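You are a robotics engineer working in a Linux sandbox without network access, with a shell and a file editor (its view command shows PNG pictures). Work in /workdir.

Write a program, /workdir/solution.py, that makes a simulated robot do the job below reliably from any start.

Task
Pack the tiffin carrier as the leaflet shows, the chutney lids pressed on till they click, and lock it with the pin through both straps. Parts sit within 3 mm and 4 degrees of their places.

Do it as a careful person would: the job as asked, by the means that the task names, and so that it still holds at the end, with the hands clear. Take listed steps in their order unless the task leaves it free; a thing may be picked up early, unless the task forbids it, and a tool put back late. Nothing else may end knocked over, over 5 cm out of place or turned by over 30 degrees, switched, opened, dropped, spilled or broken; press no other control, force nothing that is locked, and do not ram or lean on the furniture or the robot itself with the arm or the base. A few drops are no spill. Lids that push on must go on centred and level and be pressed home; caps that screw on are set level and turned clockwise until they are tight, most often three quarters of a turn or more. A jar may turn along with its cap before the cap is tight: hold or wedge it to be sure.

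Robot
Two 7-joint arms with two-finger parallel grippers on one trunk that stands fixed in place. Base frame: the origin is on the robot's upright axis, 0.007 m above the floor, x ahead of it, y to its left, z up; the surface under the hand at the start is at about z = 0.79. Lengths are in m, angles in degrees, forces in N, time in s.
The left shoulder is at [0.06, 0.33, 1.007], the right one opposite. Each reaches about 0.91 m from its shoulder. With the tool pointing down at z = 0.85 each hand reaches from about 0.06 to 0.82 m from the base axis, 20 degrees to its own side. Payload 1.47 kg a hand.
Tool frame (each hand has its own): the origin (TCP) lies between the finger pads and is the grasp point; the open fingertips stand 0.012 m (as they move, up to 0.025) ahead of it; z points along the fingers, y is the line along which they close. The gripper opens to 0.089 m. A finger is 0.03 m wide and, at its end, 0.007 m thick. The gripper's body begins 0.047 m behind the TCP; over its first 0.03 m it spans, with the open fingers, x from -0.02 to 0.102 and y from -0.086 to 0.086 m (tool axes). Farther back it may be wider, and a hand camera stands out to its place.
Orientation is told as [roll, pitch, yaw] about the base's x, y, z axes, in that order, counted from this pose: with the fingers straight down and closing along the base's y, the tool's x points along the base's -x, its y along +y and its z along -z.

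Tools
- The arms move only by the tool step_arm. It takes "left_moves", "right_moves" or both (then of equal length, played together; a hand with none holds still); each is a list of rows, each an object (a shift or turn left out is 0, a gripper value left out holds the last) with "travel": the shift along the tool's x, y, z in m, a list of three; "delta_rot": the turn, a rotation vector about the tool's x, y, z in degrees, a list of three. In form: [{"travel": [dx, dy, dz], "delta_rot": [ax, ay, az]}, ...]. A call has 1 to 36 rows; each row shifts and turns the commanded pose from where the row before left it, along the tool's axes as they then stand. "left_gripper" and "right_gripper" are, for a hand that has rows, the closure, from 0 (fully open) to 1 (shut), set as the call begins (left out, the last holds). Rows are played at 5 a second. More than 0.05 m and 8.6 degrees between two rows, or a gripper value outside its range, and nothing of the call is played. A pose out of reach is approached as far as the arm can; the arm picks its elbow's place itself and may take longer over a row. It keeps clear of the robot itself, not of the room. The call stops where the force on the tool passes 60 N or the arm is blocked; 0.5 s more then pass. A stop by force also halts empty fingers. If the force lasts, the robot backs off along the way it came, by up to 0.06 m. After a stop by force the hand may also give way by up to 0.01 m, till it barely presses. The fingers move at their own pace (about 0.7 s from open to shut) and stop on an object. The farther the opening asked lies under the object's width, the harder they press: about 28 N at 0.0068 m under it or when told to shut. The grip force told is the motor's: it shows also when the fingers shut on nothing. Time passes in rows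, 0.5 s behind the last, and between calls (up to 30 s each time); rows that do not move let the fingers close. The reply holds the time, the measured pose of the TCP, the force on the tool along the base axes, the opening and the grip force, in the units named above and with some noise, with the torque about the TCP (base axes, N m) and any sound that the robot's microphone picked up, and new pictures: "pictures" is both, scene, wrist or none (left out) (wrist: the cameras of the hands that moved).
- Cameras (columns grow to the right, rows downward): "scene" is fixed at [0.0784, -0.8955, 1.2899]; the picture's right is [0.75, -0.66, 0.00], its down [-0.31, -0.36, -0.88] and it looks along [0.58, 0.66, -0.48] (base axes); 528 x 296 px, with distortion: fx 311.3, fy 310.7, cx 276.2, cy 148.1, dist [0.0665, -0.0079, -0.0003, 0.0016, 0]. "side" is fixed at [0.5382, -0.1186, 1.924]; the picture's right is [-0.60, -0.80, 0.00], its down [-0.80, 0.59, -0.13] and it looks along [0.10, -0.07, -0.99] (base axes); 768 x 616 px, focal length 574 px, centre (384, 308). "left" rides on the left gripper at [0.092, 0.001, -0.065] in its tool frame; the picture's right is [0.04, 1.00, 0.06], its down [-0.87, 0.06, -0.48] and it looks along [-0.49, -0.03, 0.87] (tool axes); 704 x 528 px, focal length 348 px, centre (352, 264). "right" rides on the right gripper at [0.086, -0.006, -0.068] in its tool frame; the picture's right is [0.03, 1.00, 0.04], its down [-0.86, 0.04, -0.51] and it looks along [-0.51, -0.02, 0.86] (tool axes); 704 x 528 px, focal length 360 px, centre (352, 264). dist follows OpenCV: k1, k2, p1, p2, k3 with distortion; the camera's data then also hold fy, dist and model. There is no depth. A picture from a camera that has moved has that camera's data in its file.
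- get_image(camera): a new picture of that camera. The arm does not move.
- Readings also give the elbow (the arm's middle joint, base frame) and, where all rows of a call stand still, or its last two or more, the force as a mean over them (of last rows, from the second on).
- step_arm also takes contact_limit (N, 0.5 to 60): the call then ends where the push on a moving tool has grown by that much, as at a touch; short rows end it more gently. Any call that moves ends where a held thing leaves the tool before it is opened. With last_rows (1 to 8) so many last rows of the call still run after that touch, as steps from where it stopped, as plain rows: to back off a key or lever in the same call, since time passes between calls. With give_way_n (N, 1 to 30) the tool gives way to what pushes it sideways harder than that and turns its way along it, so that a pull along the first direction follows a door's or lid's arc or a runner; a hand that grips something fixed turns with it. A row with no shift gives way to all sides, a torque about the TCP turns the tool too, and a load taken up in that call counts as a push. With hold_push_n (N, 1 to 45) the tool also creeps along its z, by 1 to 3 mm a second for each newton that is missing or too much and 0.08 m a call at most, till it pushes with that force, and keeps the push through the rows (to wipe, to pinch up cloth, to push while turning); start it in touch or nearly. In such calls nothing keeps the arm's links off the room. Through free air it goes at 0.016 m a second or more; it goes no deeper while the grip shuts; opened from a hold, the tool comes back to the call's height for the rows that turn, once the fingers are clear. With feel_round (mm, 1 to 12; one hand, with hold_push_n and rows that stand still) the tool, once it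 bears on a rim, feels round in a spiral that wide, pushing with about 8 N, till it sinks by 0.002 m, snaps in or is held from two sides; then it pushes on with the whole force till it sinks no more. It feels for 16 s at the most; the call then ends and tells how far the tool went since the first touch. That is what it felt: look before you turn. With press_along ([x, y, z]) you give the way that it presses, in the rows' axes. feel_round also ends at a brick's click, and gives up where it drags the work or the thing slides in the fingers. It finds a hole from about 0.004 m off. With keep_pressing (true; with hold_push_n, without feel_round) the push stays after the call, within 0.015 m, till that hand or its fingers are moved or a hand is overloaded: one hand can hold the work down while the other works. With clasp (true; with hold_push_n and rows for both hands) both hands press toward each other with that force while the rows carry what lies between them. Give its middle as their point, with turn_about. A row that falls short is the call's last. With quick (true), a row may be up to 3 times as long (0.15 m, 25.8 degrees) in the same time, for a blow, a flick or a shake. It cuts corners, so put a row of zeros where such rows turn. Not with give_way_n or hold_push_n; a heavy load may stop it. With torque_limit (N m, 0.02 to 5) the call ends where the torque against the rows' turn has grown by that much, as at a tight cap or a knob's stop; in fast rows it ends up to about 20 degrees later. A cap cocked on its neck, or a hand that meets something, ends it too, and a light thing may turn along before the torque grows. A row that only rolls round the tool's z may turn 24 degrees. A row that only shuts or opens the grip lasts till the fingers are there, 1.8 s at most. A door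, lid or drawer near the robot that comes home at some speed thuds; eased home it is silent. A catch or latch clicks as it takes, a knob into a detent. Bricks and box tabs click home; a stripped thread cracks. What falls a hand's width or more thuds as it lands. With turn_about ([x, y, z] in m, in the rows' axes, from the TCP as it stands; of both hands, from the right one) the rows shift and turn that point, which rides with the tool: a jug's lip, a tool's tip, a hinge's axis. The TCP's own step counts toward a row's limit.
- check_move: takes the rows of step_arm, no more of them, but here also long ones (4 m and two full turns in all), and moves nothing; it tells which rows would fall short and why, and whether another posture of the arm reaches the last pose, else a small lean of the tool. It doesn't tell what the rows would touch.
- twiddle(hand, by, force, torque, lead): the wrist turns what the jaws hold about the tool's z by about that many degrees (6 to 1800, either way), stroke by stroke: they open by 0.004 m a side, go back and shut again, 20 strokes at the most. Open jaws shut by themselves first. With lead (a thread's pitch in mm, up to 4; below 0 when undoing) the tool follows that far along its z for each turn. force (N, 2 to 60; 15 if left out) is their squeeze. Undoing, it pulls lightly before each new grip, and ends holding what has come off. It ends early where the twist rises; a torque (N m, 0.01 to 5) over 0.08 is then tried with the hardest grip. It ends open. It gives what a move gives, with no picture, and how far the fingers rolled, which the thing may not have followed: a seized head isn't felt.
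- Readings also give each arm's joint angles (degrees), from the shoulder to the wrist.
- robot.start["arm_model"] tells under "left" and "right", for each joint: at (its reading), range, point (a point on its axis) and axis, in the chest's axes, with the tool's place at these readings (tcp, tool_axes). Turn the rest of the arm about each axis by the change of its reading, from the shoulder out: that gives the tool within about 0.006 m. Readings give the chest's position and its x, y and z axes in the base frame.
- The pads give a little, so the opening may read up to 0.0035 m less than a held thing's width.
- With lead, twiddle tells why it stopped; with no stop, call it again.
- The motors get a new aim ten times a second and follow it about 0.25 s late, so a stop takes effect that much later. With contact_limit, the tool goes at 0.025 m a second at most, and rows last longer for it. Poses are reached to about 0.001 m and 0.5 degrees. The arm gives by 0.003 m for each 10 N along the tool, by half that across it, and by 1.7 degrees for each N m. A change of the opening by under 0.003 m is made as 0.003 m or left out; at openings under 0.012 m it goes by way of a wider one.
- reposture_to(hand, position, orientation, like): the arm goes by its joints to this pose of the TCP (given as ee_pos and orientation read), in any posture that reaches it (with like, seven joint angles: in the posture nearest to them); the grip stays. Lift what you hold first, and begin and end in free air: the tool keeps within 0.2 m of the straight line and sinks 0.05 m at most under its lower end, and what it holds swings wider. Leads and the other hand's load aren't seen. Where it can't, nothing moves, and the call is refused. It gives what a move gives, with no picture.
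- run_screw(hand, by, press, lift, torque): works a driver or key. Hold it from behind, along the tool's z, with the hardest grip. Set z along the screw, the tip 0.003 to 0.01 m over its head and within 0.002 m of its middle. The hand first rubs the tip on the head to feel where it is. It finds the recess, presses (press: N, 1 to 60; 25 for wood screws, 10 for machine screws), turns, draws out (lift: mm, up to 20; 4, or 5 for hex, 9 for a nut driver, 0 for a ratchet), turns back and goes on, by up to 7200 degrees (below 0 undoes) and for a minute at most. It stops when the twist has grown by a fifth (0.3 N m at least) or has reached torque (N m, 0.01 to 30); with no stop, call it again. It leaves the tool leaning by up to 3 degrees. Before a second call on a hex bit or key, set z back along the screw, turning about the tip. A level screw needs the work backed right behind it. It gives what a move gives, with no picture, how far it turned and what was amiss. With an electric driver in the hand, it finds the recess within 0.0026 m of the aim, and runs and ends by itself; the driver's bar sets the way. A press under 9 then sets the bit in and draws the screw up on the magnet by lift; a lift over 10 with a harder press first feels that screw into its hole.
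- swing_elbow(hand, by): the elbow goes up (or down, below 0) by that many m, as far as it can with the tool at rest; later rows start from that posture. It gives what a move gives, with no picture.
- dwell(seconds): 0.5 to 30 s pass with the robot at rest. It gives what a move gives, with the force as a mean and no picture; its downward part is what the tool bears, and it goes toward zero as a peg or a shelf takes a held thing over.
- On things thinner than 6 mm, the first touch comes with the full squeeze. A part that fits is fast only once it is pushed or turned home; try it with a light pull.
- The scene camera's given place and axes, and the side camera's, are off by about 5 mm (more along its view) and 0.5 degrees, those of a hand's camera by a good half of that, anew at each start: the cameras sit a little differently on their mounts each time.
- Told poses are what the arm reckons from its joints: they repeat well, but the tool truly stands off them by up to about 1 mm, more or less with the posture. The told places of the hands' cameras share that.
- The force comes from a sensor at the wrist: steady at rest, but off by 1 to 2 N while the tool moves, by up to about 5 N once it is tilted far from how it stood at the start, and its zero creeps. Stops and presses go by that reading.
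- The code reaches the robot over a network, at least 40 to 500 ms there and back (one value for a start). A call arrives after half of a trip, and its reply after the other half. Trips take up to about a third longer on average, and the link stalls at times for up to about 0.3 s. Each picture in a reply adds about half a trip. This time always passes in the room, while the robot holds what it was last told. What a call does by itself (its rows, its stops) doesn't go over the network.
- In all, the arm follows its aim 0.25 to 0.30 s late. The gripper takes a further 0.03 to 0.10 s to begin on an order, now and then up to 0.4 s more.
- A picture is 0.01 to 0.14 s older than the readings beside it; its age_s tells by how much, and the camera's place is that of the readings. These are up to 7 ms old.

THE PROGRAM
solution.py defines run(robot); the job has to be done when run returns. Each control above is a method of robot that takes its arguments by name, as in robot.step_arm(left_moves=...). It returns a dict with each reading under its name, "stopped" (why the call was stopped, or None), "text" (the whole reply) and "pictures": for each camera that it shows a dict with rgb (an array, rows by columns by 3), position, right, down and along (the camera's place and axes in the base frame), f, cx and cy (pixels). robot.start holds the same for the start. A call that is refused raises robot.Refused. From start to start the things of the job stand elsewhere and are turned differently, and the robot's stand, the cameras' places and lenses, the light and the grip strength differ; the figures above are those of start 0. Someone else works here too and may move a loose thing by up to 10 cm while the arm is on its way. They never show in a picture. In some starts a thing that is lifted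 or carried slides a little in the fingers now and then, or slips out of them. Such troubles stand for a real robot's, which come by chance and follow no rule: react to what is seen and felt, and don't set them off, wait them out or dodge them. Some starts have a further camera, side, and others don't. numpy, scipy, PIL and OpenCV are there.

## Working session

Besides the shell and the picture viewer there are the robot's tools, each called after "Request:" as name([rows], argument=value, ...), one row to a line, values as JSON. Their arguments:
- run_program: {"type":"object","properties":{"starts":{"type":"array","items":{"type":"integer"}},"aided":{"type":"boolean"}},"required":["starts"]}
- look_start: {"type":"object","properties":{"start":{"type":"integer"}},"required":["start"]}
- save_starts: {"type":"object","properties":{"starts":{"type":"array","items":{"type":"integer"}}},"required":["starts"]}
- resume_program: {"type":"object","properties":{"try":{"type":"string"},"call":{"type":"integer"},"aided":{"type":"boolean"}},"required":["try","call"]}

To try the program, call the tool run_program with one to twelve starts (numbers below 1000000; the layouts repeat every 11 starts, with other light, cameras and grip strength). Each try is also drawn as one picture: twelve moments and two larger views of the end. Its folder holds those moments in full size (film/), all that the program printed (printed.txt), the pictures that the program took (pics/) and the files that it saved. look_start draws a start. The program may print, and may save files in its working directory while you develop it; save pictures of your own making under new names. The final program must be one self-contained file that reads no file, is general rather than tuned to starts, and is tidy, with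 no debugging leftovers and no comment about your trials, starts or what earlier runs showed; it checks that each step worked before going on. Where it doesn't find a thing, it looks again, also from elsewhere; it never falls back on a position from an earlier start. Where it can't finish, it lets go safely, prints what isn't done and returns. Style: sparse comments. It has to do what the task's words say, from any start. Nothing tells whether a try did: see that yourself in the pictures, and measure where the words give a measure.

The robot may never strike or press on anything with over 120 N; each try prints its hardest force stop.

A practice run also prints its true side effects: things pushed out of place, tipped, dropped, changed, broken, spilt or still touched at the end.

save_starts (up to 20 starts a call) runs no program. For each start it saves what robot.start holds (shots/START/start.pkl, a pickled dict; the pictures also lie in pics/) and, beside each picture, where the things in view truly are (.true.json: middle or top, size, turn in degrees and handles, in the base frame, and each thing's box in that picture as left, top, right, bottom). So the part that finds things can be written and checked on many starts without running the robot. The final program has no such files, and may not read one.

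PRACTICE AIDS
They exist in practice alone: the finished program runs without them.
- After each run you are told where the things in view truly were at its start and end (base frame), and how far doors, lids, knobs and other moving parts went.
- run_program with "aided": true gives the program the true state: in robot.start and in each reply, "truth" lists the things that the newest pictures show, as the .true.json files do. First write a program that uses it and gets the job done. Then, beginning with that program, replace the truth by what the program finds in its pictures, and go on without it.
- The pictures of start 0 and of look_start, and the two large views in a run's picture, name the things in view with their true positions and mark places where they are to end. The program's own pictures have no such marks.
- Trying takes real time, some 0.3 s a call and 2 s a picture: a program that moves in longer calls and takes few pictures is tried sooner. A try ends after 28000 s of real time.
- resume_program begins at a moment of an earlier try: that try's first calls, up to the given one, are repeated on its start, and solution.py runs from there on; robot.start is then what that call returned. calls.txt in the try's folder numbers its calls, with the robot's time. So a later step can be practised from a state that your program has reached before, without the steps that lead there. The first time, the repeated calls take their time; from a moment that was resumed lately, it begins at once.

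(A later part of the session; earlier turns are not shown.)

```bash
cd /workdir && cat src/e_scene.py src/f_plan.py
```

```text
def carrier_rings(views):
    """The rims of the tins, lid and frame, known by having one size and lying on two levels."""
    rings = [Thing('ring', centre, radius / (59 * MM)) for centre, radius, _ in
             rings_in(views, np.arange(42, 104, 2.0) * MM, 0.78)]
    rings = max(([b for b in rings if abs(b.scale / a.scale - 1) < 0.05 and abs(b.p[2] - a.p[2]) < 0.075]
                 for a in rings), key=len, default=[])
    if len(rings) < 2:
        raise Snag('the tins are not to be seen')
    calibrate(views, rings)
    return rings


class Scene:
    """The table, the parts on it and whatever else stands in the way."""

    def __init__(self):
        self.z, self.scale, self.things = None, None, []
        self.grid = Grid(0.01)

    def gauge(self, rings):
        """Takes the table's height and the parts' size from the rims."""
        def explained(rim):
            drops = [(rim.p[2] - r.p[2]) / (rim.scale * MM) for r in rings]
            high = [(r, PROFILE['tin'][0][1]) for r, d in zip(rings, drops) if abs(d) < 6]
            low = [(r, 6.1) for r, d in zip(rings, drops) if abs(d - 38.2) < 7]
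            return [m for m in high + low if abs(m[0].scale / rim.scale - 1) < 0.025] if low else []

        rims = max(map(explained, rings), key=len)
        if not rims:
            raise Snag('the tins are not to be seen')
        self.scale = np.mean([r.scale for r, _ in rims]) * 59 / 59.38
        self.z = np.mean([r.p[2] - h * self.scale * MM for r, h in rims])

    def all(self, kind):
        return [t for t in self.things if t.kind == kind]

    def spot(self, views, kind, cue='solid', height=0.0):
        """Things of a round kind that stand `height` above the table, best first."""
        radius, top = max(PROFILE[kind])
        mm = self.scale * MM
        found = []
        for centre, _, _ in disc_peaks(views, cue, [radius * mm], self.z + (height + top) * mm, Grid(2 * MM), 0.3)[:8]:
            thing = Thing(kind, centre - UP * top * mm, self.scale, cue=cue)
            if kind in ('lid', 'frame') and thing.spin(views, np.arange(-180, 0, 2.0)) < 0.45:
                continue
            share = thing.fit(views, 4, twist=(0, 0, 10 * (kind in BOXES)))
            if share > 0.5:
                found.append((share + thing.contrast(views)[0], thing))
        return [thing for _, thing in sorted(found, key=lambda f: -f[0])]

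    def spot_pin(self, views):
        grid, z = Grid(2 * MM), self.z + 6 * self.scale * MM
        dark, seen = 0.0, 0.0
        for view in views:
            uv = view.project(grid.points(z))
            dark, seen = dark + sample(view.lens.dark(view.rgb) * view.clear, uv), seen + sample(view.clear, uv)
        dark /= np.maximum(seen, 1)
        blob = cv2.GaussianBlur(dark, (0, 0), 3 * self.scale) - cv2.GaussianBlur(dark, (0, 0), 9 * self.scale)
        blob *= self.grid.read(self.inland, grid.xy) > 0.01
        found = []
        for i, j in sorted(np.argwhere((blob > 0.15) & (blob == cv2.dilate(blob, np.ones((15, 15))))),
                           key=lambda at: -blob[tuple(at)])[:4]:
            pin = Thing('pin', np.r_[grid.xy[i, j], z], self.scale)
            near = sorted(views, key=lambda v: norm(v.eye - pin.p) - sample(v.clear, v.project(pin.p[None]))[0])[:3]
            pin.spin(near, np.arange(0, 360, 1.5))
            pin.seek(near, 5)
            pin.R = pin.R @ turn(-Y)
            pin.fit(near, 4, twist=(0, 0, 10))
            found.append((min(pin.contrast(near, which=slice(k, k + 1))[0] for k in (0, 1)), pin))
        return [pin for match, pin in sorted(found, key=lambda f: -f[0]) if match > 0.25]

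    def map_table(self, views):
        """How far each cell lies from the table's edge."""
        bare, seen = 0.0, 0.0
        for view in views:
            uv = view.project(self.grid.points(self.z))
            lit = view.rgb[..., 2] > 0.4 * view.lens.light
            bare += sample((1 - view.lens.solid(view.rgb)) * lit * view.clear, uv)
            seen += sample(view.clear, uv)
        labels, _ = ndimage.label(ndimage.binary_opening(bare > 0.7 * np.maximum(seen, 1), iterations=2))
        cells = np.argwhere(labels == 1 + np.argmax(np.bincount(labels.ravel(), minlength=2)[1:]))
        top = np.zeros(labels.shape, np.uint8)
        cv2.fillConvexPoly(top, cv2.convexHull(cells[:, ::-1].astype(np.int32)), 1)
        self.inland = ndimage.distance_transform_edt(top) * self.grid.cell

    def map_obstacles(self, views):
        """The distance, from any point, to things on the table that are not parts of the job."""
        cells = np.array([self.grid.points(self.z + h) for h in np.arange(0, 0.275, self.grid.cell)])
        odd, plain, places = [], [], [view.project(cells) for view in views]
        for view in views:
            pixels = np.moveaxis(np.mgrid[:view.rgb.shape[0], :view.rgb.shape[1]][::-1], 0, -1)
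            judged = view.clear * (self.grid.read(self.inland, view.lift(view.eye + view.ray(pixels), self.z)) > 0.021)
            mask = ((view.lens.solid(view.rgb) > 0.6) | (warmth(view.rgb) < 1.6 * view.lens.table - 0.3)) * judged
            for thing in self.things:
                view.paint(mask, thing.outline_points(), 0, 7)
            odd.append(cv2.dilate(cv2.medianBlur(mask, 3), np.ones((9, 9))))
            plain.append(judged * (1 - odd[-1]))
        strange, bare = (sum(map(sample, masks, places)) for masks in (odd, plain))
        possible = strange + 0.5 > 3.5 * bare
        standing = np.minimum.accumulate(possible) & (strange[0] > 0.9)
        # Polished walls mirror the table, so of some things only the top is seen.
        for mask, uv in zip(odd, places):
            for u, v in np.unique(uv[standing] // 4, axis=0).astype(int) * 4:
                cv2.circle(mask, (u, v), 14, 0, -1)
        taken = standing | (possible & (sum(map(sample, odd, places)) > 1.9))
        for k in range(1, len(taken)):
            taken[k] |= taken[k - 1] & (bare[k] < 0.5)
        taken = np.pad(np.maximum.accumulate(taken[::-1])[::-1], ((0, 12), (0, 0), (0, 0)))
        taken[0, -1, -1] = True
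        self.room = (ndimage.distance_transform_edt(~taken) - 1.0) * self.grid.cell

    def clearance(self, points, ignore=()):
        """From points to the nearest thing, the table left out."""
        index = np.concatenate([points[..., 2:] - self.z, points[..., :2] - self.grid.low], -1) / self.grid.cell
        gap = ndimage.map_coordinates(self.room, np.moveaxis(index, -1, 0), order=1, mode='nearest')
        for thing in self.things:
            if thing not in ignore:
                near = norm(points - thing.p) < norm(thing.hull).max() + 0.05
                gap[near] = np.minimum(gap[near], thing.distance(points[near]))
        return gap

    def take_stock(self, views, wanted, known):
        """Finds the loose parts anew, so many of each kind and cue; `known` things are kept as they are."""
        self.things = list(known)
        self.map_table(views)
        for (kind, cue), count in wanted.items():
            if count:
                found = self.spot_pin(views) if kind == 'pin' else self.spot(views, kind, cue)
                rims = [(t.p, max(PROFILE[t.kind])[0] * t.scale * MM) for t in self.things if t.kind != 'pin']
                found = [t for t in found if all(norm((t.p - p) * FLAT) > r for p, r in rims)]
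                if kind == 'idli':
                    found = self.spot(views, kind, 'on leaf', LEAF) + found
                self.things += [t for t in found if self.grid.read(self.inland, t.p) > 0][:count]
        self.map_obstacles(views)


Grasp = collections.namedtuple('Grasp', 'p R width cost')
# Per kind, in mm: how much wider than the thing the fingers stand when they come, and when they leave.
SPARE = {'tin': (18, 12), 'frame': (20, 14), 'lid': (24, 16), 'pin': (20, 14), 'pot': (12, 5), 'cap': (12, 5), 'idli': (7, 4)}


def grasps_of(thing):
    """Ways to hold a thing, as tool poses in its axes."""
    mm, kind = thing.scale * MM, thing.kind
    width = {'tin': 3 * mm + 2 * MM, 'frame': 3 * mm, 'lid': 13 * mm, 'pin': 12.5 * mm,
             'pot': 43 * mm, 'cap': 49.5 * mm, 'idli': 43.7 * mm}[kind]
    if kind == 'tin':
        ways = [(0, 0, 0, Y * k * (57.5 * mm - 0.8 * MM) + UP * (44.5 * mm - 11 * MM), 11) for k in (-1, 1)]
    elif kind == 'frame':
        ways = [(facing, 0, 0, X * k * 62.5 * mm + UP * (STRAP_TOP * mm - 16 * MM), 16) for k in (-1, 1) for facing in (-90, 90)]
    elif kind == 'lid':
        ways = [(0, side, 0, UP * HANDLE_HEIGHT * mm, 12) for side in (0, -12, 12, -24, 24, -36, 36)]
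    elif kind == 'pin':
        ways = [(facing, side, 0, X * max(2 * MM, 17 * MM - PIN_HEAD * mm), None)
                for facing in (180, 0) for side in (0, -10, 10, -20, 20, -30, 30)]
    else:
        shifts = (0, -3, 3, -6, 6, -9, 9) if kind == 'idli' else (0, -6, 6)
        ways = [(0, 0, shift, UP * {'pot': 20, 'cap': 7, 'idli': 10.5}[kind] * mm, None) for shift in shifts]
    grasps, leans = [], (0, 7, 14, 21, 29, 37, 45, -7, -14, -21, -29, -37) + (3.5, 10.5, 17.5) * (kind == 'idli')
    for (facing, side, shift, centre, depth), lean in itertools.product(ways, leans):
        R = hand_axes(facing, lean, side)
        centre = centre + R[:, 0] * shift * MM
        if depth is None:
            lowest = {'pot': 8 * MM, 'cap': 2 * MM, 'idli': 2.5 * MM, 'pin': 1.8 * MM - 6 * mm}[kind]
            corner = 15 * MM * abs(R[2, 0]) + (width / 2 + 7 * MM) * abs(R[2, 1])
            depth = (centre[2] - corner - lowest) / -R[2, 2] / MM
        if depth > (-2.5 if kind == 'pin' else 1):
            cost = (abs(lean) + 1.5 * abs(side)) / 45 + abs(shift) / 25
            grasps.append(Grasp(centre + R[:, 2] * (depth * MM - tip_length(width)), R, width, cost))
    return sorted(grasps, key=lambda g: g.cost)


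def alike(kind, p, R):
    """The poses that are as good as this one, the part being symmetric."""
    step = {'lid': 180, 'frame': 360, 'pin': 360, 'idli': 5}.get(kind, 10)
    return [(p, R @ turn(UP * yaw)) for yaw in range(0, 360, step)]


class Planner:
    def __init__(self, scene):
        self.scene = scene

    def gap(self, p, R, width, ignore=(), spacing=7 * MM):
        points, least = hand_points(round(width / MM), spacing)
        points = points @ R.T + p
        above = points[least > MM, 2].min() - self.scene.z - 5 * MM
        return min(above, np.min(self.scene.clearance(points, ignore) - least))

    def best_pose(self, arm, thing, grasp, poses, spare, rise, floor=-math.inf):
        """Of these poses of the thing, the one that suits the arm and the grasp best, and its merit up to 2."""
        options = []
        for pose in poses:
            p, R = pose[0] + pose[1] @ grasp.p, pose[1] @ grasp.R
            slack = min(arm.slack(p, R), arm.slack(p + UP * rise, R))
            if slack > 8 * MM and abs(arm.twist(p, R)) < 158:
                options.append((min(slack / 0.05, 1) - max(0, abs(arm.twist(p, R)) - 60) / 400, p, R, pose))
        best = floor, None
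        for ease, p, R, pose in sorted(options, key=lambda o: -o[0]):
            if ease + 1 <= best[0]:
                break
            gap = self.gap(p, R, grasp.width + spare * MM, [thing])
            merit = ease + 1 - 3 * math.exp(-gap / (3 * MM))
            if gap > -1.5 * MM and merit > best[0]:
                best = merit, pose
        return best

    def choose(self, arms, thing, goals, rise):
        """The arm, grasp and the thing's poses for taking it to one of the goals, or None."""
        best, plan = -math.inf, None
        come, leave = SPARE[thing.kind]
        starts, tall = alike(thing.kind, thing.p, thing.R), min(thing.hull[:, 2].max(), 0.035) + 0.01
        for grasp, arm in itertools.product(grasps_of(thing), arms):
            need = best + grasp.cost + 0.02
            there, start = self.best_pose(arm, thing, grasp, starts, leave if thing.packed else come, tall, need - 2)
            if start:
                here, goal = self.best_pose(arm, thing, grasp, goals, leave, rise, need - there)
                if goal:
                    best, plan = there + here - grasp.cost, (arm, grasp, start, goal)
        return plan

    def route(self, arm, p, R, width):
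        """Poses from where the arm is to a goal, as low as keeps the hand and its load clear."""
        body = hand_points(round(max(width, arm.width) / MM), 14 * MM)[0]
        if arm.load:
            body = np.r_[body, (arm.load.outline_points() - arm.p) @ arm.R]
        start, goal = (arm.p, arm.R), (p, R)

        def margin(stops):
            poses = [start] + [q for a, b in zip(stops, stops[1:]) for q in arm.line(a, b, 0.015, 6)]
            clouds = np.array([body @ R1.T + arm.within_reach(p1, R1) for p1, R1 in poses])
            gaps = self.scene.clearance(clouds, [arm.load]).min(1)
            way = np.r_[0, np.cumsum(norm(np.diff(clouds, axis=0) * FLAT).mean(1))]
            return np.min(gaps - np.minimum(0.022, np.minimum(gaps[0] + way / 2, gaps[-1] + (way[-1] - way) / 2)))

        best = -math.inf, None
        low = max(arm.p[2], p[2])
        if norm((p - arm.p) * FLAT) > 0.05:
            low = max(low, self.scene.z + 0.06 * self.scene.scale - min((body @ Q[2]).min() for Q in (arm.R, R)))
        for back, z in itertools.product((0, 0.1, 0.2), np.arange(low, max(low, self.scene.z + 0.42) + 0.01, 0.025)):
            over = [(arm.within_reach(q * FLAT + UP * z, Q), Q) for q, Q in (start, goal)]
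            aside = [(q - heading(arm.azimuth(q, Q)) * min(back, norm((q - arm.shoulder) * FLAT) - 0.36), Q) for q, Q in over]
            stops = [start, over[0]] + aside * (back > 0) + [over[1], goal]
            found = margin(stops)
            if found > best[0] + MM:
                best = found, stops
            if best[0] > -2 * MM:
                break
        if best[0] < -0.024:
            raise Snag('the way is not clear')
        pace = (0.03, 7) if arm.load else (0.045, 8.3)
        poses = []
        for a, b in zip(best[1], best[1][1:]):
            if norm(a[0] - b[0]) > 0.1 * MM or not np.allclose(a[1], b[1]):
                leg = [(arm.within_reach(*q), q[1]) for q in arm.line(a, b, *pace)]
                poses += leg + leg[-1:]
        return poses + [goal]

    def viewpoint(self, arm, points, axes, direction, distance, keep_from=None):
        """A tool pose, with one of these axes, from which the camera sees the points along about that direction."""
        last = copy.copy(arm.view)
        last.width = arm.width
        last.refresh()
        carried = (arm.load.outline_points() - arm.p) @ arm.R if arm.load else np.zeros((1, 3))
        last.paint(last.clear, carried @ last.R.T + last.p, 0, 5)
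        clear = cv2.blur(last.clear, (41, 41), borderType=cv2.BORDER_CONSTANT) ** 2
        pixels = np.array(list(itertools.product(np.linspace(0.18, 0.82, 7), np.linspace(0.15, 0.75, 6)))) * clear.shape[::-1]
        rays = np.tile(unit(last.ray(pixels)) @ last.R, (3, 1))
        far = np.repeat([1, 1.25, 1.6], len(pixels))
        options = []
        for R in axes:
            ps = points.mean(0) - ((last.eye - last.p) @ last.R + rays * far[:, None] * distance) @ R.T
            seen = sample(clear, last.project((points - ps[:, None]) @ R @ last.R.T + last.p)).mean(1)
            merit = (5 * seen - 1.5 * norm(rays @ R.T - direction) - 0.8 * far - 1.5 * norm(ps - arm.p)
                     - norm(turn_of(R @ arm.R.T)) / 200)
            options += [(m, p, R) for m, p, slack in zip(merit, ps, arm.slack(ps, R)) if slack > 0.012]
        for _, p, R in sorted(options, key=lambda o: -o[0]):
            cloud = np.r_[hand_points(round(arm.width / MM), 14 * MM)[0], carried] @ R.T + p
            if (abs(arm.twist(p, R)) < 162 and cloud[:, 2].min() > self.scene.z + 0.02
                    and self.scene.clearance(cloud, [arm.load]).min() > 0.018
                    and (keep_from is None or norm(cloud[::3, None] - keep_from[::3]).min() > 0.05)):
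                return p, R
        raise Snag('there is no place to look from')

    def free_poses(self, arms, thing, avoid):
        """Handy poses in which to put a thing down on the table, away from the point `avoid`."""
        scene = self.scene
        cells = scene.grid.points(scene.z + 2 * MM)
        room = np.min([scene.inland, scene.room[0], norm((cells - avoid) * FLAT) - STRAP_OUT * scene.scale * MM - 0.01]
                      + [other.footprint_distance(cells) for other in scene.things if other is not thing], 0)
        reaches = [np.maximum(norm((cells - a.shoulder) * FLAT), 0.6) for a in arms]
        far = np.min([r + max(0, norm((thing.p - a.shoulder) * FLAT) - 0.74) for r, a in zip(reaches, arms)], 0)
        far += 0.15 * norm(cells - thing.p) + (reaches[-1] if thing.kind == 'pin' else 0)
        poses = []
        for yaw in range(0, 360, 30):
            R = turn(UP * yaw) @ thing.R
            spare = np.min([scene.grid.read(room, cells + point) for point in np.unique(thing.hull * FLAT, axis=0) @ R.T], 0)
            cost = np.where(spare > 0.014, far - np.minimum(spare, 0.035), np.inf)
            for _ in range(3):
                if np.isfinite(cost.min()):
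                    spot = cells[np.unravel_index(cost.argmin(), cost.shape)]
                    poses.append((spot * FLAT + UP * thing.p[2], R))
                    cost[norm(cells - spot) < 0.1] = np.inf
        return poses

    def work_site(self, arms, frame):
        """Where the frame should stand for both hands to reach it, its turn there, and what is in the way."""
        scene, radius = self.scene, STRAP_OUT * self.scene.scale * MM
        cells = scene.grid.points(scene.z)
        fixed = np.min([scene.room[0]] + [dish.footprint_distance(cells) for dish in scene.all('dish')], 0)
        loose = [t for t in scene.things if t.kind not in ('frame', 'dish') and not t.packed]
        blocks = np.array([t.footprint_distance(cells) < radius + 0.016 for t in loose])
        far = np.max([norm((cells - a.shoulder) * FLAT) for a in arms], 0)
        cost = (np.maximum(far - 0.57, 0) / 0.07) ** 2 + blocks.sum(0) + np.maximum(0.16 - scene.room[9], 0) / 0.04
        cost += np.maximum(radius + 0.035 - scene.inland, 0) / 0.03
        cost[(scene.inland < radius + 0.012) | (fixed < radius + 0.015)] = np.inf
        at = np.unravel_index(cost.argmin(), cost.shape)

        def pin_room(yaw):
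            lane = cells[at] + (np.linspace(0, 240, 20)[:, None] * heading(yaw) + UP * HOLE_HEIGHT) * scene.scale * MM
            return min(scene.clearance(lane, scene.things).min(), 0.08) - abs(yaw + 90) / 3000

        return cells[at], max(range(-130, -49, 10), key=pin_room), [t for t, b in zip(loose, blocks) if b[at]]
```

```bash
cd /workdir && cat src/g_hands.py
```

```text
# Where the leaflet puts things, in mm at scale 1: x runs to the right-hand strap, y away from the reader.
TIN_FEET, TIN_FLOOR, LID_FOOT, CAP_FOOT = (4.4, 44.0), 4.0, 84.5, 17.0
IDLI_PLACES = [heading(a) * 28 for a in (90, 210, 330)]
POT_PLACES = {'red': Y * 26.5, 'green': -Y * 26.5}
PIN_GAP = 3.7
MOST_SNAGS = 12
PARTS = {('frame', 'solid'): 1, ('tin', 'solid'): 2, ('lid', 'solid'): 1, ('dish', 'solid'): 1, ('pot', 'red'): 1,
         ('pot', 'green'): 1, ('cap', 'solid'): 2, ('pin', 'solid'): 1, ('idli', 'solid'): 3}
# How a load may shift (mm) and turn (degrees) in the fingers, in the tool's axes.
PLAY = {'tin': ((2, 1, 8), (3, 6, 2)), 'frame': ((4, 1, 8), (3, 6, 2)), 'lid': ((4, 1, 8), (6, 6, 1)), 'pin': ((1, 1, 4), (0, 1, 2)),
        'pot': ((2, 1, 3), (0, 1, 0)), 'cap': ((2, 1, 3), (0, 1, 0)), 'idli': ((2, 1, 3), (0, 1, 0))}
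SURVEY = ((0.44, 0.52, 1.22, 0, 46), (0.66, 0.38, 1.2, 0, 24), (0.62, 0.06, 1.2, -15, 27), (0.45, 0.16, 1.22, -10, 46))


class Hands:
    """Looking, picking up and putting down."""

    def __init__(self, robot):
        readings = dict(robot.start)
        self.arms = [Arm(robot, readings, name) for name in ('left', 'right')]
        self.scene = Scene()
        self.planner = Planner(self.scene)
        self.calibrated = False

    def other(self, arm):
        return self.arms[arm is self.arms[0]]

    @staticmethod
    def rest_pose(arm):
        return np.array([0.40, 0.46 * arm.side, 1.22]), hand_axes(15 * arm.side, 20)

    def travel(self, arm, p, R, width=None):
        if self.scene.things:
            poses = self.planner.route(arm, p, R, width or arm.width)
        else:
            poses = arm.line((arm.p, arm.R), (p, R))
        stopped = arm.play(poses, width)
        if stopped or norm(arm.p - p) > 0.012:
            raise Snag('the %s arm did not get there: %s' % (arm.name, stopped or 'out of reach'))

    def withdraw(self, arm):
        if norm(arm.p - self.rest_pose(arm)[0]) > 0.02:
            self.travel(arm, *self.rest_pose(arm))

    def get_ready(self):
        for arm in self.arms:
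            arm.play([(arm.p * FLAT + UP * max(1.14, arm.p[2]), arm.R)])
        for arm in sorted(self.arms, key=lambda a: -a.side * a.p[1]):
            arm.unwind(*self.rest_pose(arm))

    def sweep(self, offset=0.0):
        """Pictures of the whole table from both hands."""
        views = []
        for arm in self.arms:
            self.withdraw(self.other(arm))
            for x, y, z, facing, lean in SURVEY:
                R = hand_axes(facing * arm.side, lean)
                self.travel(arm, arm.within_reach(np.array([x - offset, (y + offset) * arm.side, z]), R), R, 0.014)
                views.append(arm.look())
            arm.lens.learn_table(views[-len(SURVEY):])
        return views

    def learn_cameras(self, views):
        """Finds how the cameras truly sit, by looking at the rims from all sides."""
        rings = carrier_rings(views)
        self.scene.gauge(rings)
        self.scene.take_stock(views, PARTS, [])
        closer = []
        for arm in self.arms[::-1]:
            self.withdraw(self.other(arm))
            ring = min(rings, key=lambda r: norm(r.p - arm.shoulder))
            rim = ring.world(heading(np.arange(0, 360, 15)) * 59)
            for facing, lean in ((-130, -5), (-45, 30), (50, 0), (135, 25)):
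                axes = [hand_axes(bearing(ring.p - arm.shoulder) + facing, lean - less) for less in (0, 15, 30)]
                self.travel(arm, *self.planner.viewpoint(arm, rim, axes, axes[0] @ unit(UP - 0.4 * X), 0.27))
                closer.append(arm.look())
        calibrate(views + closer, rings)
        self.scene.gauge(rings)
        self.calibrated = True

    def view_of(self, arm, points, direction=-UP, distance=0.22, beside=None):
        """Moves the arm's camera to where it sees the points, keeping off the arm `beside`, and looks."""
        toward = bearing(points.mean(0) - arm.shoulder)
        axes = [arm.R] + [hand_axes(toward + a, lean) for a in range(-150, 151, 30) for lean in (-20, 0, 15, 30, 45)]
        busy = beside and hand_points(round(beside.width / MM), 14 * MM)[0] @ beside.R.T + beside.p
        self.travel(arm, *self.planner.viewpoint(arm, points, axes, direction, distance, busy))
        view = arm.look()
        for box in finger_boxes(beside.width) + HAND_BOXES if beside else []:
            view.paint(view.clear, corners(box) @ beside.R.T + beside.p, 0, 4)
        return view

    @staticmethod
    def refit(thing, view):
        """Corrects the place of a thing that should be about where it was last seen."""
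        twin = copy.copy(thing)
        twin.seek([view], 14)
        if twin.fit([view], 3, twist=(0, 0, 10 * (thing.kind in BOXES))) < 0.5:
            return False
        thing.p, thing.R = twin.p, twin.R
        return True

    def pick(self, thing, plan, lift=0.012):
        arm, grasp, (_, axes), _ = plan
        axes = thing.R.T @ axes
        opening = grasp.width + SPARE[thing.kind][thing.packed] * MM
        self.withdraw(self.other(arm))

        def pose(rise=0.0):
            return thing.p + thing.R @ axes @ grasp.p + UP * rise, thing.R @ axes @ grasp.R

        p, R = pose(0.11 if thing.kind in ('tin', 'lid') else 0.08)
        self.travel(arm, arm.within_reach(p, R), R, opening)
        if not self.refit(thing, arm.look()):
            raise Snag('the %s is not where it was' % thing.kind)
        self.travel(arm, *pose(min(thing.hull[:, 2].max(), 0.035) + 0.01))
        if arm.go(*pose(), contact_limit=3) and arm.p[2] > pose()[0][2] + 2.5 * MM:
            raise Snag('the fingers met something at the %s' % thing.kind)
        if thing.kind == 'idli':
            arm.grip(grasp.width - 3 * MM)
            if arm.squeeze < 2:
                arm.grip(grasp.width + 2 * MM)
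                arm.grip(grasp.width - 4 * MM)
            held = arm.squeeze > 0.8
        else:
            arm.grip(grasp.width - 6 * MM if thing.kind == 'pot' else 0)
            held = arm.squeeze > 5 and -min(4 * MM, 0.6 * grasp.width) < arm.width - grasp.width < 3 * MM
        if not held:
            arm.grip(opening)
            raise Snag('the fingers missed the %s' % thing.kind)
        thing.p, thing.R = thing.p + arm.R[:, 1] * (arm.R[:, 1] @ (arm.p - pose()[0])), thing.R @ axes
        arm.take(thing)
        arm.shift(UP * lift)
        return arm

    @staticmethod
    def check_load(arm):
        """Looks at how the load sits in the fingers; returns the view, with the load masked."""
        view, load = arm.look(), arm.load
        shift, twist = PLAY[load.kind]
        twins = [copy.copy(load) for _ in range(3)]
        shares = []
        for k, twin in enumerate(twins):
            twin.p, twin.cue = load.p - UP * 5 * k * MM, load.cue if load.kind in ('pot', 'tin') else 'any'
            shares.append(twin.fit([view], 3.5, shift, twist, (arm.p + arm.R[:, 2] * 0.015, arm.R)) - 0.08 * k)
        if max(shares) > 0.4:
            load.p, load.R = twins[np.argmax(shares)].p, twins[np.argmax(shares)].R
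            arm.take(load)
        view.hide(load)
        return view

    @staticmethod
    def lower(arm, p, R):
        """Lets the load down to a pose till it bears; returns how far above that it stopped."""
        kind = arm.load.kind
        limit = 4 if kind in ('tin', 'lid', 'frame') else 2.5
        p, R = arm.putting(p, R)
        near = p + UP * {'cap': 11, 'idli': 4, 'pot': 4}.get(kind, 8) * arm.load.scale * MM
        if arm.p[2] < near[2] + 2 * MM or not arm.go(near, R, contact_limit=limit):
            arm.go(near, R)
            arm.go(p - UP * (0.5 if kind == 'idli' else 7) * MM, R, step=2 * MM, contact_limit=limit)
        return arm.p[2] - p[2]

    @staticmethod
    def let_go(arm):
        load, arm.load = arm.load, None
        arm.grip(grasps_of(load)[0].width + SPARE[load.kind][1] * MM)
        arm.go(arm.within_reach(arm.p + UP * 0.045, arm.R), step=0.015)

    def set_down(self, arm, p, R):
        """Lowers the load onto a flat place; one that lands early may have slid in the fingers."""
        for _ in range(3):
            if self.lower(arm, p, R) < 3 * MM:
                return
            self.check_load(arm)
            if arm.load.outline_points()[:, 2].min() - p[2] < 4 * MM:
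                return
            arm.shift(UP * 8 * MM)
        raise Snag('something is under the %s' % arm.load.kind)

    def put_down(self, arm, pose):
        thing = arm.load
        self.travel(arm, *arm.putting(*pose, 0.03))
        self.check_load(arm)
        self.set_down(arm, *pose)
        self.let_go(arm)
        thing.p, thing.R = pose

    def move(self, thing, poses):
        """Takes a thing to one of these poses, if a hand can."""
        plan = self.planner.choose(self.arms, thing, poses, 0.03)
        if plan:
            self.put_down(self.pick(thing, plan), plan[3])
        return bool(plan)

    def set_aside(self, thing, avoid):
        """Puts a thing where it is out of the way and easy to take; food stays in its dish."""
        dishes = [dish for dish in self.scene.all('dish') if dish.footprint_distance(thing.p) < 0]
        if dishes:
            poses = alike(thing.kind, dishes[0].p * FLAT + UP * thing.p[2], thing.R)
        else:
            poses = self.planner.free_poses(self.arms, thing, avoid)
        if not self.move(thing, poses):
            raise Snag('the %s cannot be got at' % thing.kind)

    def free_hands(self):
        """Puts back what the hands still hold and takes them clear of the table."""
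        for arm in sorted(self.arms, key=lambda a: a.holding):
            try:
                if arm.holding:
                    self.put_down(arm, arm.origin)
            except Snag:
                if arm.holding:
                    arm.go(arm.p * FLAT + UP * self.scene.z, contact_limit=3)
                    self.let_go(arm)
            arm.load = None
            arm.go(arm.within_reach(arm.p * FLAT + UP * max(arm.p[2], self.scene.z + 0.2), arm.R))
            self.withdraw(arm)
```

```bash
cd /workdir && cat src/h_job.py
```

```text
class Packer(Hands):
    """The leaflet's steps. Each may be begun again after a snag and goes on from what is packed."""

    def __init__(self, robot):
        super().__init__(robot)
        self.frame, self.slots = None, {}

    def packed(self, *kinds):
        return sorted((t for t in self.scene.things if t.packed and (t.kind in kinds or not kinds)), key=lambda t: t.p[2])

    def strays(self, kind, cue=None):
        return [t for t in self.packed(kind) if t not in self.slots.values() and cue in (None, t.cue)]

    def unpack(self, thing):
        thing.packed = False
        self.slots = {place: other for place, other in self.slots.items() if other is not thing}

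    def loose(self, kind, cue=None):
        found = [t for t in self.scene.all(kind) if not t.packed and cue in (None, t.cue)]
        if not found:
            raise Snag('no %s is to be seen' % kind)
        return found

    def look_round(self, attempt):
        """Finds the carrier and all the loose parts, from other places at each attempt."""
        views = self.sweep(0.04 * (attempt % 3))
        if not self.calibrated:
            self.learn_cameras(views)
        if self.frame and len(self.packed()) == 1:
            self.frame.packed, self.frame = False, None
        if self.frame:
            self.find_carrier(views)
        wanted = dict(PARTS)
        for thing in self.packed():
            wanted[thing.kind, thing.cue if thing.kind == 'pot' else 'solid'] -= 1
        self.scene.take_stock(views, wanted, self.packed())
        for (kind, cue), count in PARTS.items():
            found = [t for t in self.scene.all(kind) if kind != 'pot' or t.cue == cue]
            if len(found) < count and kind in ('idli', 'pot', 'cap') and self.frame and self.top().kind == 'tin':
                self.search_tin(kind, cue if kind == 'pot' else 'any')

    def search_tin(self, kind, cue):
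        """Looks in the open tin for a small thing that may have fallen into it."""
        arm, tin = self.nearest_arm(), self.top()
        views = [self.view_of(arm, self.carrier_points(), unit(side * X - UP), 0.19 * self.scene.scale) for side in (0.25, -0.25)]
        self.locate_carrier(views[-1])
        for view, other in itertools.product(views, self.packed('idli', 'pot', 'cap')):
            if other.p[2] > tin.p[2]:
                view.hide(other)
        found = []
        for height in (0, 24) if kind == 'cap' else (0,):
            thing = Thing(kind, tin.world(UP * (TIN_FLOOR + height)), self.scene.scale, cue=cue)
            thing.seek(views, 35 * self.scene.scale, 0)
            found.append((thing.fit(views, 3, (6, 6, 6), (15, 15, 0)), thing))
        share, thing = max(found, key=lambda f: f[0])
        if share > 0.6:
            thing.packed, thing.R = True, np.eye(3)
            self.scene.things.append(thing)

    def top(self):
        return self.packed('frame', 'tin', 'lid')[-1]

    def carrier_points(self):
        top = self.top()
        radius, height = PROFILE[top.kind][0]
        straps = [[x * STRAP_OUT, y * STRAP_HALF, z] for x in (-1, 1) for y in (-1, 1) for z in (HOLE_HEIGHT, STRAP_TOP)]
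        return np.r_[top.world(heading(np.arange(0, 360, 20)) * radius + UP * height), self.frame.world(straps)]

    def shift_carrier(self, shift, yaw=0.0):
        centre, spin = self.frame.p, turn(UP * yaw)
        for thing in self.packed():
            thing.p, thing.R = centre + shift + spin @ (thing.p - centre), spin @ thing.R

    def find_carrier(self, views):
        top, frame = self.top(), copy.copy(self.frame)
        found = [t for t in self.scene.spot(views, top.kind, height=frame.local(top.p)[2]) if norm(t.p - top.p) < 0.15]
        if not found:
            raise Snag('the carrier is not to be seen')
        self.shift_carrier(found[0].p - top.p)
        frame.p = self.frame.p
        frame.spin(views, frame.yaw + np.arange(-60, 61, 2.0))
        self.shift_carrier(0, wrap(frame.yaw - self.frame.yaw))

    def locate_carrier(self, view):
        top = copy.copy(self.top())
        if not self.refit(top, view):
            raise Snag('the carrier is not where it was')
        self.shift_carrier(top.p - self.top().p)
        self.top().R = top.R
        if self.frame.fit([view], 3, (4, 4, 0), (0, 0, 6)) < 0.4:
            raise Snag('the carrier has turned')

    def place_at(self, point, yaw=0):
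        """Tells a place in the carrier as that was last seen, halving the play between tins and frame."""
        def place():
            below = [t for t in self.packed('frame', 'tin') if self.frame.local(t.p)[2] < point[2] - 2][-1]
            share = 1 if point[2] >= LID_FOOT else 0.5
            return self.frame.world(point) + (below.p - self.frame.p) * FLAT * share, self.frame.R @ turn(UP * yaw)
        return place

    def take_for(self, things, place, rise, lift=0.012):
        """Picks one of the things up so that it can go to the place; returns the arm and the load's goal."""
        for relay in (True, False):
            for thing in sorted(things, key=lambda t: norm(t.p - self.frame.p)):
                plan = self.planner.choose(self.arms, thing, alike(thing.kind, *place()), rise)
                if plan:
                    axes = place()[1].T @ plan[3][1]
                    arm = self.pick(thing, plan, lift)
                    self.unpack(thing)
                    return arm, lambda: (place()[0], place()[1] @ axes)
            if relay and not things[0].packed:
                self.set_aside(things[0], self.frame.p)
        raise Snag('the %s cannot be got at' % things[0].kind)

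    def fetch(self, things, place, rise):
        """Brings one of the things to hover `rise` above its place."""
        arm, goal = self.take_for(things, place, rise)
        axes = [arm.putting(*goal())[1]]
        self.travel(arm, *self.planner.viewpoint(arm, self.carrier_points(), axes, -UP, 0.2 * self.scene.scale))
        self.locate_carrier(self.check_load(arm))
        self.travel(arm, *arm.putting(*goal(), rise))
        self.check_load(arm)
        arm.go(*arm.putting(*goal(), rise))
        return arm, goal

    def seat(self, arm, goal):
        """Lowers a tin or the lid into its seat, edging away from whatever holds it up."""
        aside = np.zeros(3)
        for _ in range(7):
            p, R = goal()
            arm.play([], rest=2)
            force, moment = arm.force, arm.moment
            if self.lower(arm, p + aside, R) < 2.2 * MM:
                return
            arm.shift(-UP * 5 * MM, rest=2, pressing=True)
            contact = arm.p + np.cross(UP, arm.moment - moment) / max((arm.force - force)[2], 1)
            step = unit((arm.load.p - contact) * FLAT) * 1.1 * MM
            arm.shift(UP * 9 * MM)
            self.check_load(arm)
            aside += step
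            arm.go(*arm.putting(p + aside, R, arm.load.p[2] - p[2]))
        raise Snag('the %s does not go home' % arm.load.kind)

    def leave(self, arm, goal):
        """Lets go of a part that is now packed."""
        thing, pose = arm.load, goal()
        self.let_go(arm)
        (thing.p, thing.R), thing.packed = pose, True
        if thing.kind in ('tin', 'lid'):
            self.frame.filled = self.frame.local(thing.p)[2] + PROFILE[thing.kind][0][1]
        if thing.kind in ('cap', 'idli', 'pin'):
            thing.cue = 'any'
        return thing

    def nearest_arm(self):
        return min(self.arms, key=lambda a: norm(a.p - self.frame.p))

    def inspect(self, thing, place):
        """Looks at a packed part; returns how far it is off its place, in mm and in degrees."""
        arm, distance = self.nearest_arm(), 0.19 * self.scene.scale
        self.withdraw(self.other(arm))
        view = self.view_of(arm, self.carrier_points(), distance=distance)
        self.locate_carrier(view)
        angle = 0.0
        if thing.kind in ('tin', 'lid'):
            twin = copy.copy(thing)
            slant = self.view_of(arm, self.carrier_points(), unit(-UP - unit(arm.R[:, 0] * FLAT)), distance)
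            twin.fit([view, slant], 3, (6, 6, 6), (8, 8, 0))
            angle = max(norm(swing(UP, twin.R[:, 2])), abs(wrap(thing.yaw - self.frame.yaw - 90, 180)) / 2 * (thing.kind == 'lid'))
        elif thing.fit([view], 4, (8, 8, 0)) < 0.4 and not self.refit(thing, view):
            self.unpack(thing)
            raise Snag('the %s is not in the carrier' % thing.kind)
        return norm((thing.p - place()[0]) * FLAT) / MM, angle

    def pack(self, kind, cue, point, rise, yaw=0):
        """Puts a part in its place and corrects it till it is seen to sit there."""
        place = self.place_at(point, yaw)
        for attempt in range(5):
            thing = self.slots.get(tuple(point))
            if thing:
                off, angle = self.inspect(thing, place)
                if angle < 1.3 and off < (3 if kind in ('tin', 'lid') else min(1.3 + 0.3 * attempt, 2.4)):
                    return
                arm, goal = self.take_for([thing], place, 0.008, 0.006)
            else:
                arm, goal = self.fetch(self.strays(kind, cue) or self.loose(kind, cue), place, rise * self.scene.scale * MM)
            if kind in ('tin', 'lid'):
                self.seat(arm, goal)
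            else:
                self.set_down(arm, *goal())
            self.slots[tuple(point)] = self.leave(arm, goal)
        raise Snag('the %s does not stay in its place' % kind)

    def pack_idli(self, k):
        # Tall straps leave the hand little room at the two front places, so there these are filled first.
        order = -1 if STRAP_TOP * self.scene.scale > 128 else 1
        self.pack('idli', None, IDLI_PLACES[::order][k] + UP * (TIN_FEET[0] + TIN_FLOOR), 55)

    def bring_frame(self):
        """Stands the frame where both hands reach it, its straps left and right."""
        if self.frame:
            return
        frame = self.loose('frame')[0]
        site, yaw, in_the_way = self.planner.work_site(self.arms, frame)
        if norm(site - frame.p) > 0.03 or abs(wrap(yaw - frame.yaw)) > 10:
            for thing in in_the_way:
                self.set_aside(thing, site)
            if not self.move(frame, [(site, turn(UP * yaw))]):
                raise Snag('the frame cannot be got at')
        self.frame, frame.packed = frame, True

    @staticmethod
    def press(arm, most):
        """Presses straight down till there is a click or the force is `most`, and eases off."""
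        p, arm.heard = arm.p, ''
        while not arm.heard and arm.force[2] < most and arm.p[2] > p[2] - 0.008:
            arm.shift((p - arm.p) * FLAT - UP * 3 * MM, pressing=True)
        for _ in range(15):
            if arm.force[2] > 2:
                arm.shift((p - arm.p) * FLAT + UP * min(6, arm.force[2] / 1.3) * MM, pressing=True)
        return bool(arm.heard)

    def cap_pot(self, cue):
        mm = self.scene.scale * MM
        point = POT_PLACES[cue] + UP * (TIN_FEET[1] + TIN_FLOOR + CAP_FOOT)
        pot = next(t for t in self.packed('pot') if t.cue == cue)

        def place():
            return pot.p + UP * CAP_FOOT * mm, self.frame.R

        if tuple(point) not in self.slots:
            arm, goal = self.fetch(self.strays('cap') or self.loose('cap'), place, 0.075)
            pot.fit([arm.view], 3, (8, 8, 0))
            for aside in (0 * X, X, -X, Y, -Y, 2 * X, -2 * X):
                p, R = goal()
                if self.lower(arm, p + arm.R @ aside * FLAT * 1.1 * MM, R) < 6 * mm:
                    break
                arm.shift(UP * 4 * MM)
            else:
                raise Snag('the cap does not go on the %s pot' % cue)
            if not self.press(arm, 45):
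                raise Snag('the cap of the %s pot does not click' % cue)
            self.slots[tuple(point)] = self.leave(arm, goal)
        self.scene.things.remove(pot)
        try:
            self.pack('cap', None, point, 0)
        finally:
            self.scene.things.append(pot)
        pot.p = self.slots[tuple(point)].p - UP * CAP_FOOT * mm

    def watch_pin(self, arm):
        """The free hand's camera measures how the pin stands to the straps."""
        pin, watcher = arm.load, self.other(arm)
        points = np.r_[self.carrier_points(), pin.world([X * x for x in np.linspace(-PIN_TIP, -70, 14)])]
        views = [self.view_of(watcher, points, self.frame.R @ unit(np.array([0.35, side, -1])), 0.24 * self.scene.scale, arm)
                 for side in (1, -0.3)]
        self.locate_carrier(views[-1])
        before = self.frame.p
        self.frame.fit(views, 2.5, (4, 4, 4), (0, 0, 4))
        pin.cue = 'any'
        if pin.fit(views, 5, (4, 3, 5), (0, 6, 1), (arm.p, pin.R)) < 0.3:
            raise Snag('the pin is not to be seen in the hand')
        arm.take(pin)

    def lock(self):
        def place(out=0.0):
            return self.frame.world([STRAP_OUT + PIN_GAP + PIN_HEAD + out, 0, HOLE_HEIGHT]), self.frame.R

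        clear = PIN_TIP - PIN_HEAD + 8
        arm, _ = self.take_for(self.loose('pin'), place, 0)
        self.travel(arm, *arm.putting(*place(clear)))
        self.check_load(arm)
        out = clear
        for _ in range(8):
            self.watch_pin(arm)
            arm.go(*arm.putting(*place(out)))
            stop = 25 if out > 40 else 0
            blocked = arm.go(*arm.putting(*place(stop)), step=4 * MM, contact_limit=2.5)
            out = self.frame.local(arm.load.p)[0] - self.frame.local(place()[0])[0]
            if out < 1.5:
                break
            if blocked:
                out += 8
                arm.shift(self.frame.R[:, 0] * 8 * self.scene.scale * MM)
        else:
            arm.shift(self.frame.R[:, 0] * (clear - out) * self.scene.scale * MM, step=0.01)
            raise Snag('the pin does not go through')
        self.watch_pin(arm)
        arm.go(*arm.putting(*place()))
        self.withdraw(self.other(arm))
        self.leave(arm, place)

    def steps(self):
        pack = functools.partial
        yield 'the frame', self.bring_frame
        yield 'the lower tin', pack(self.pack, 'tin', None, UP * TIN_FEET[0], 118)
        for k in range(3):
            yield 'idli %d' % (k + 1), pack(self.pack_idli, k)
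        yield 'the upper tin', pack(self.pack, 'tin', None, UP * TIN_FEET[1], 79)
        for cue, point in POT_PLACES.items():
            yield 'the %s pot' % cue, pack(self.pack, 'pot', cue, point + UP * (TIN_FEET[1] + TIN_FLOOR), 55)
        for cue in POT_PLACES:
            yield 'the lid of the %s pot' % cue, pack(self.cap_pot, cue)
        yield 'the lid', pack(self.pack, 'lid', None, UP * LID_FOOT, 38, 90)
        yield 'the pin', self.lock


def run(robot):
    job = Packer(robot)
    to_do = collections.deque(job.steps())
    for attempt in range(MOST_SNAGS):
        try:
            job.free_hands() if job.scene.things else job.get_ready()
            job.look_round(attempt)
            job.bring_frame()
            while to_do:
                to_do[0][1]()
                to_do.popleft()
            break
        except (Snag, robot.Refused) as snag:
            print('Snag:', snag)
    try:
        job.free_hands()
    except (Snag, robot.Refused) as snag:
        print('The hands could not be taken clear:', snag)
    print('Not done: ' + ', '.join(name for name, _ in to_do) if to_do else 'The carrier is packed and locked.')
```

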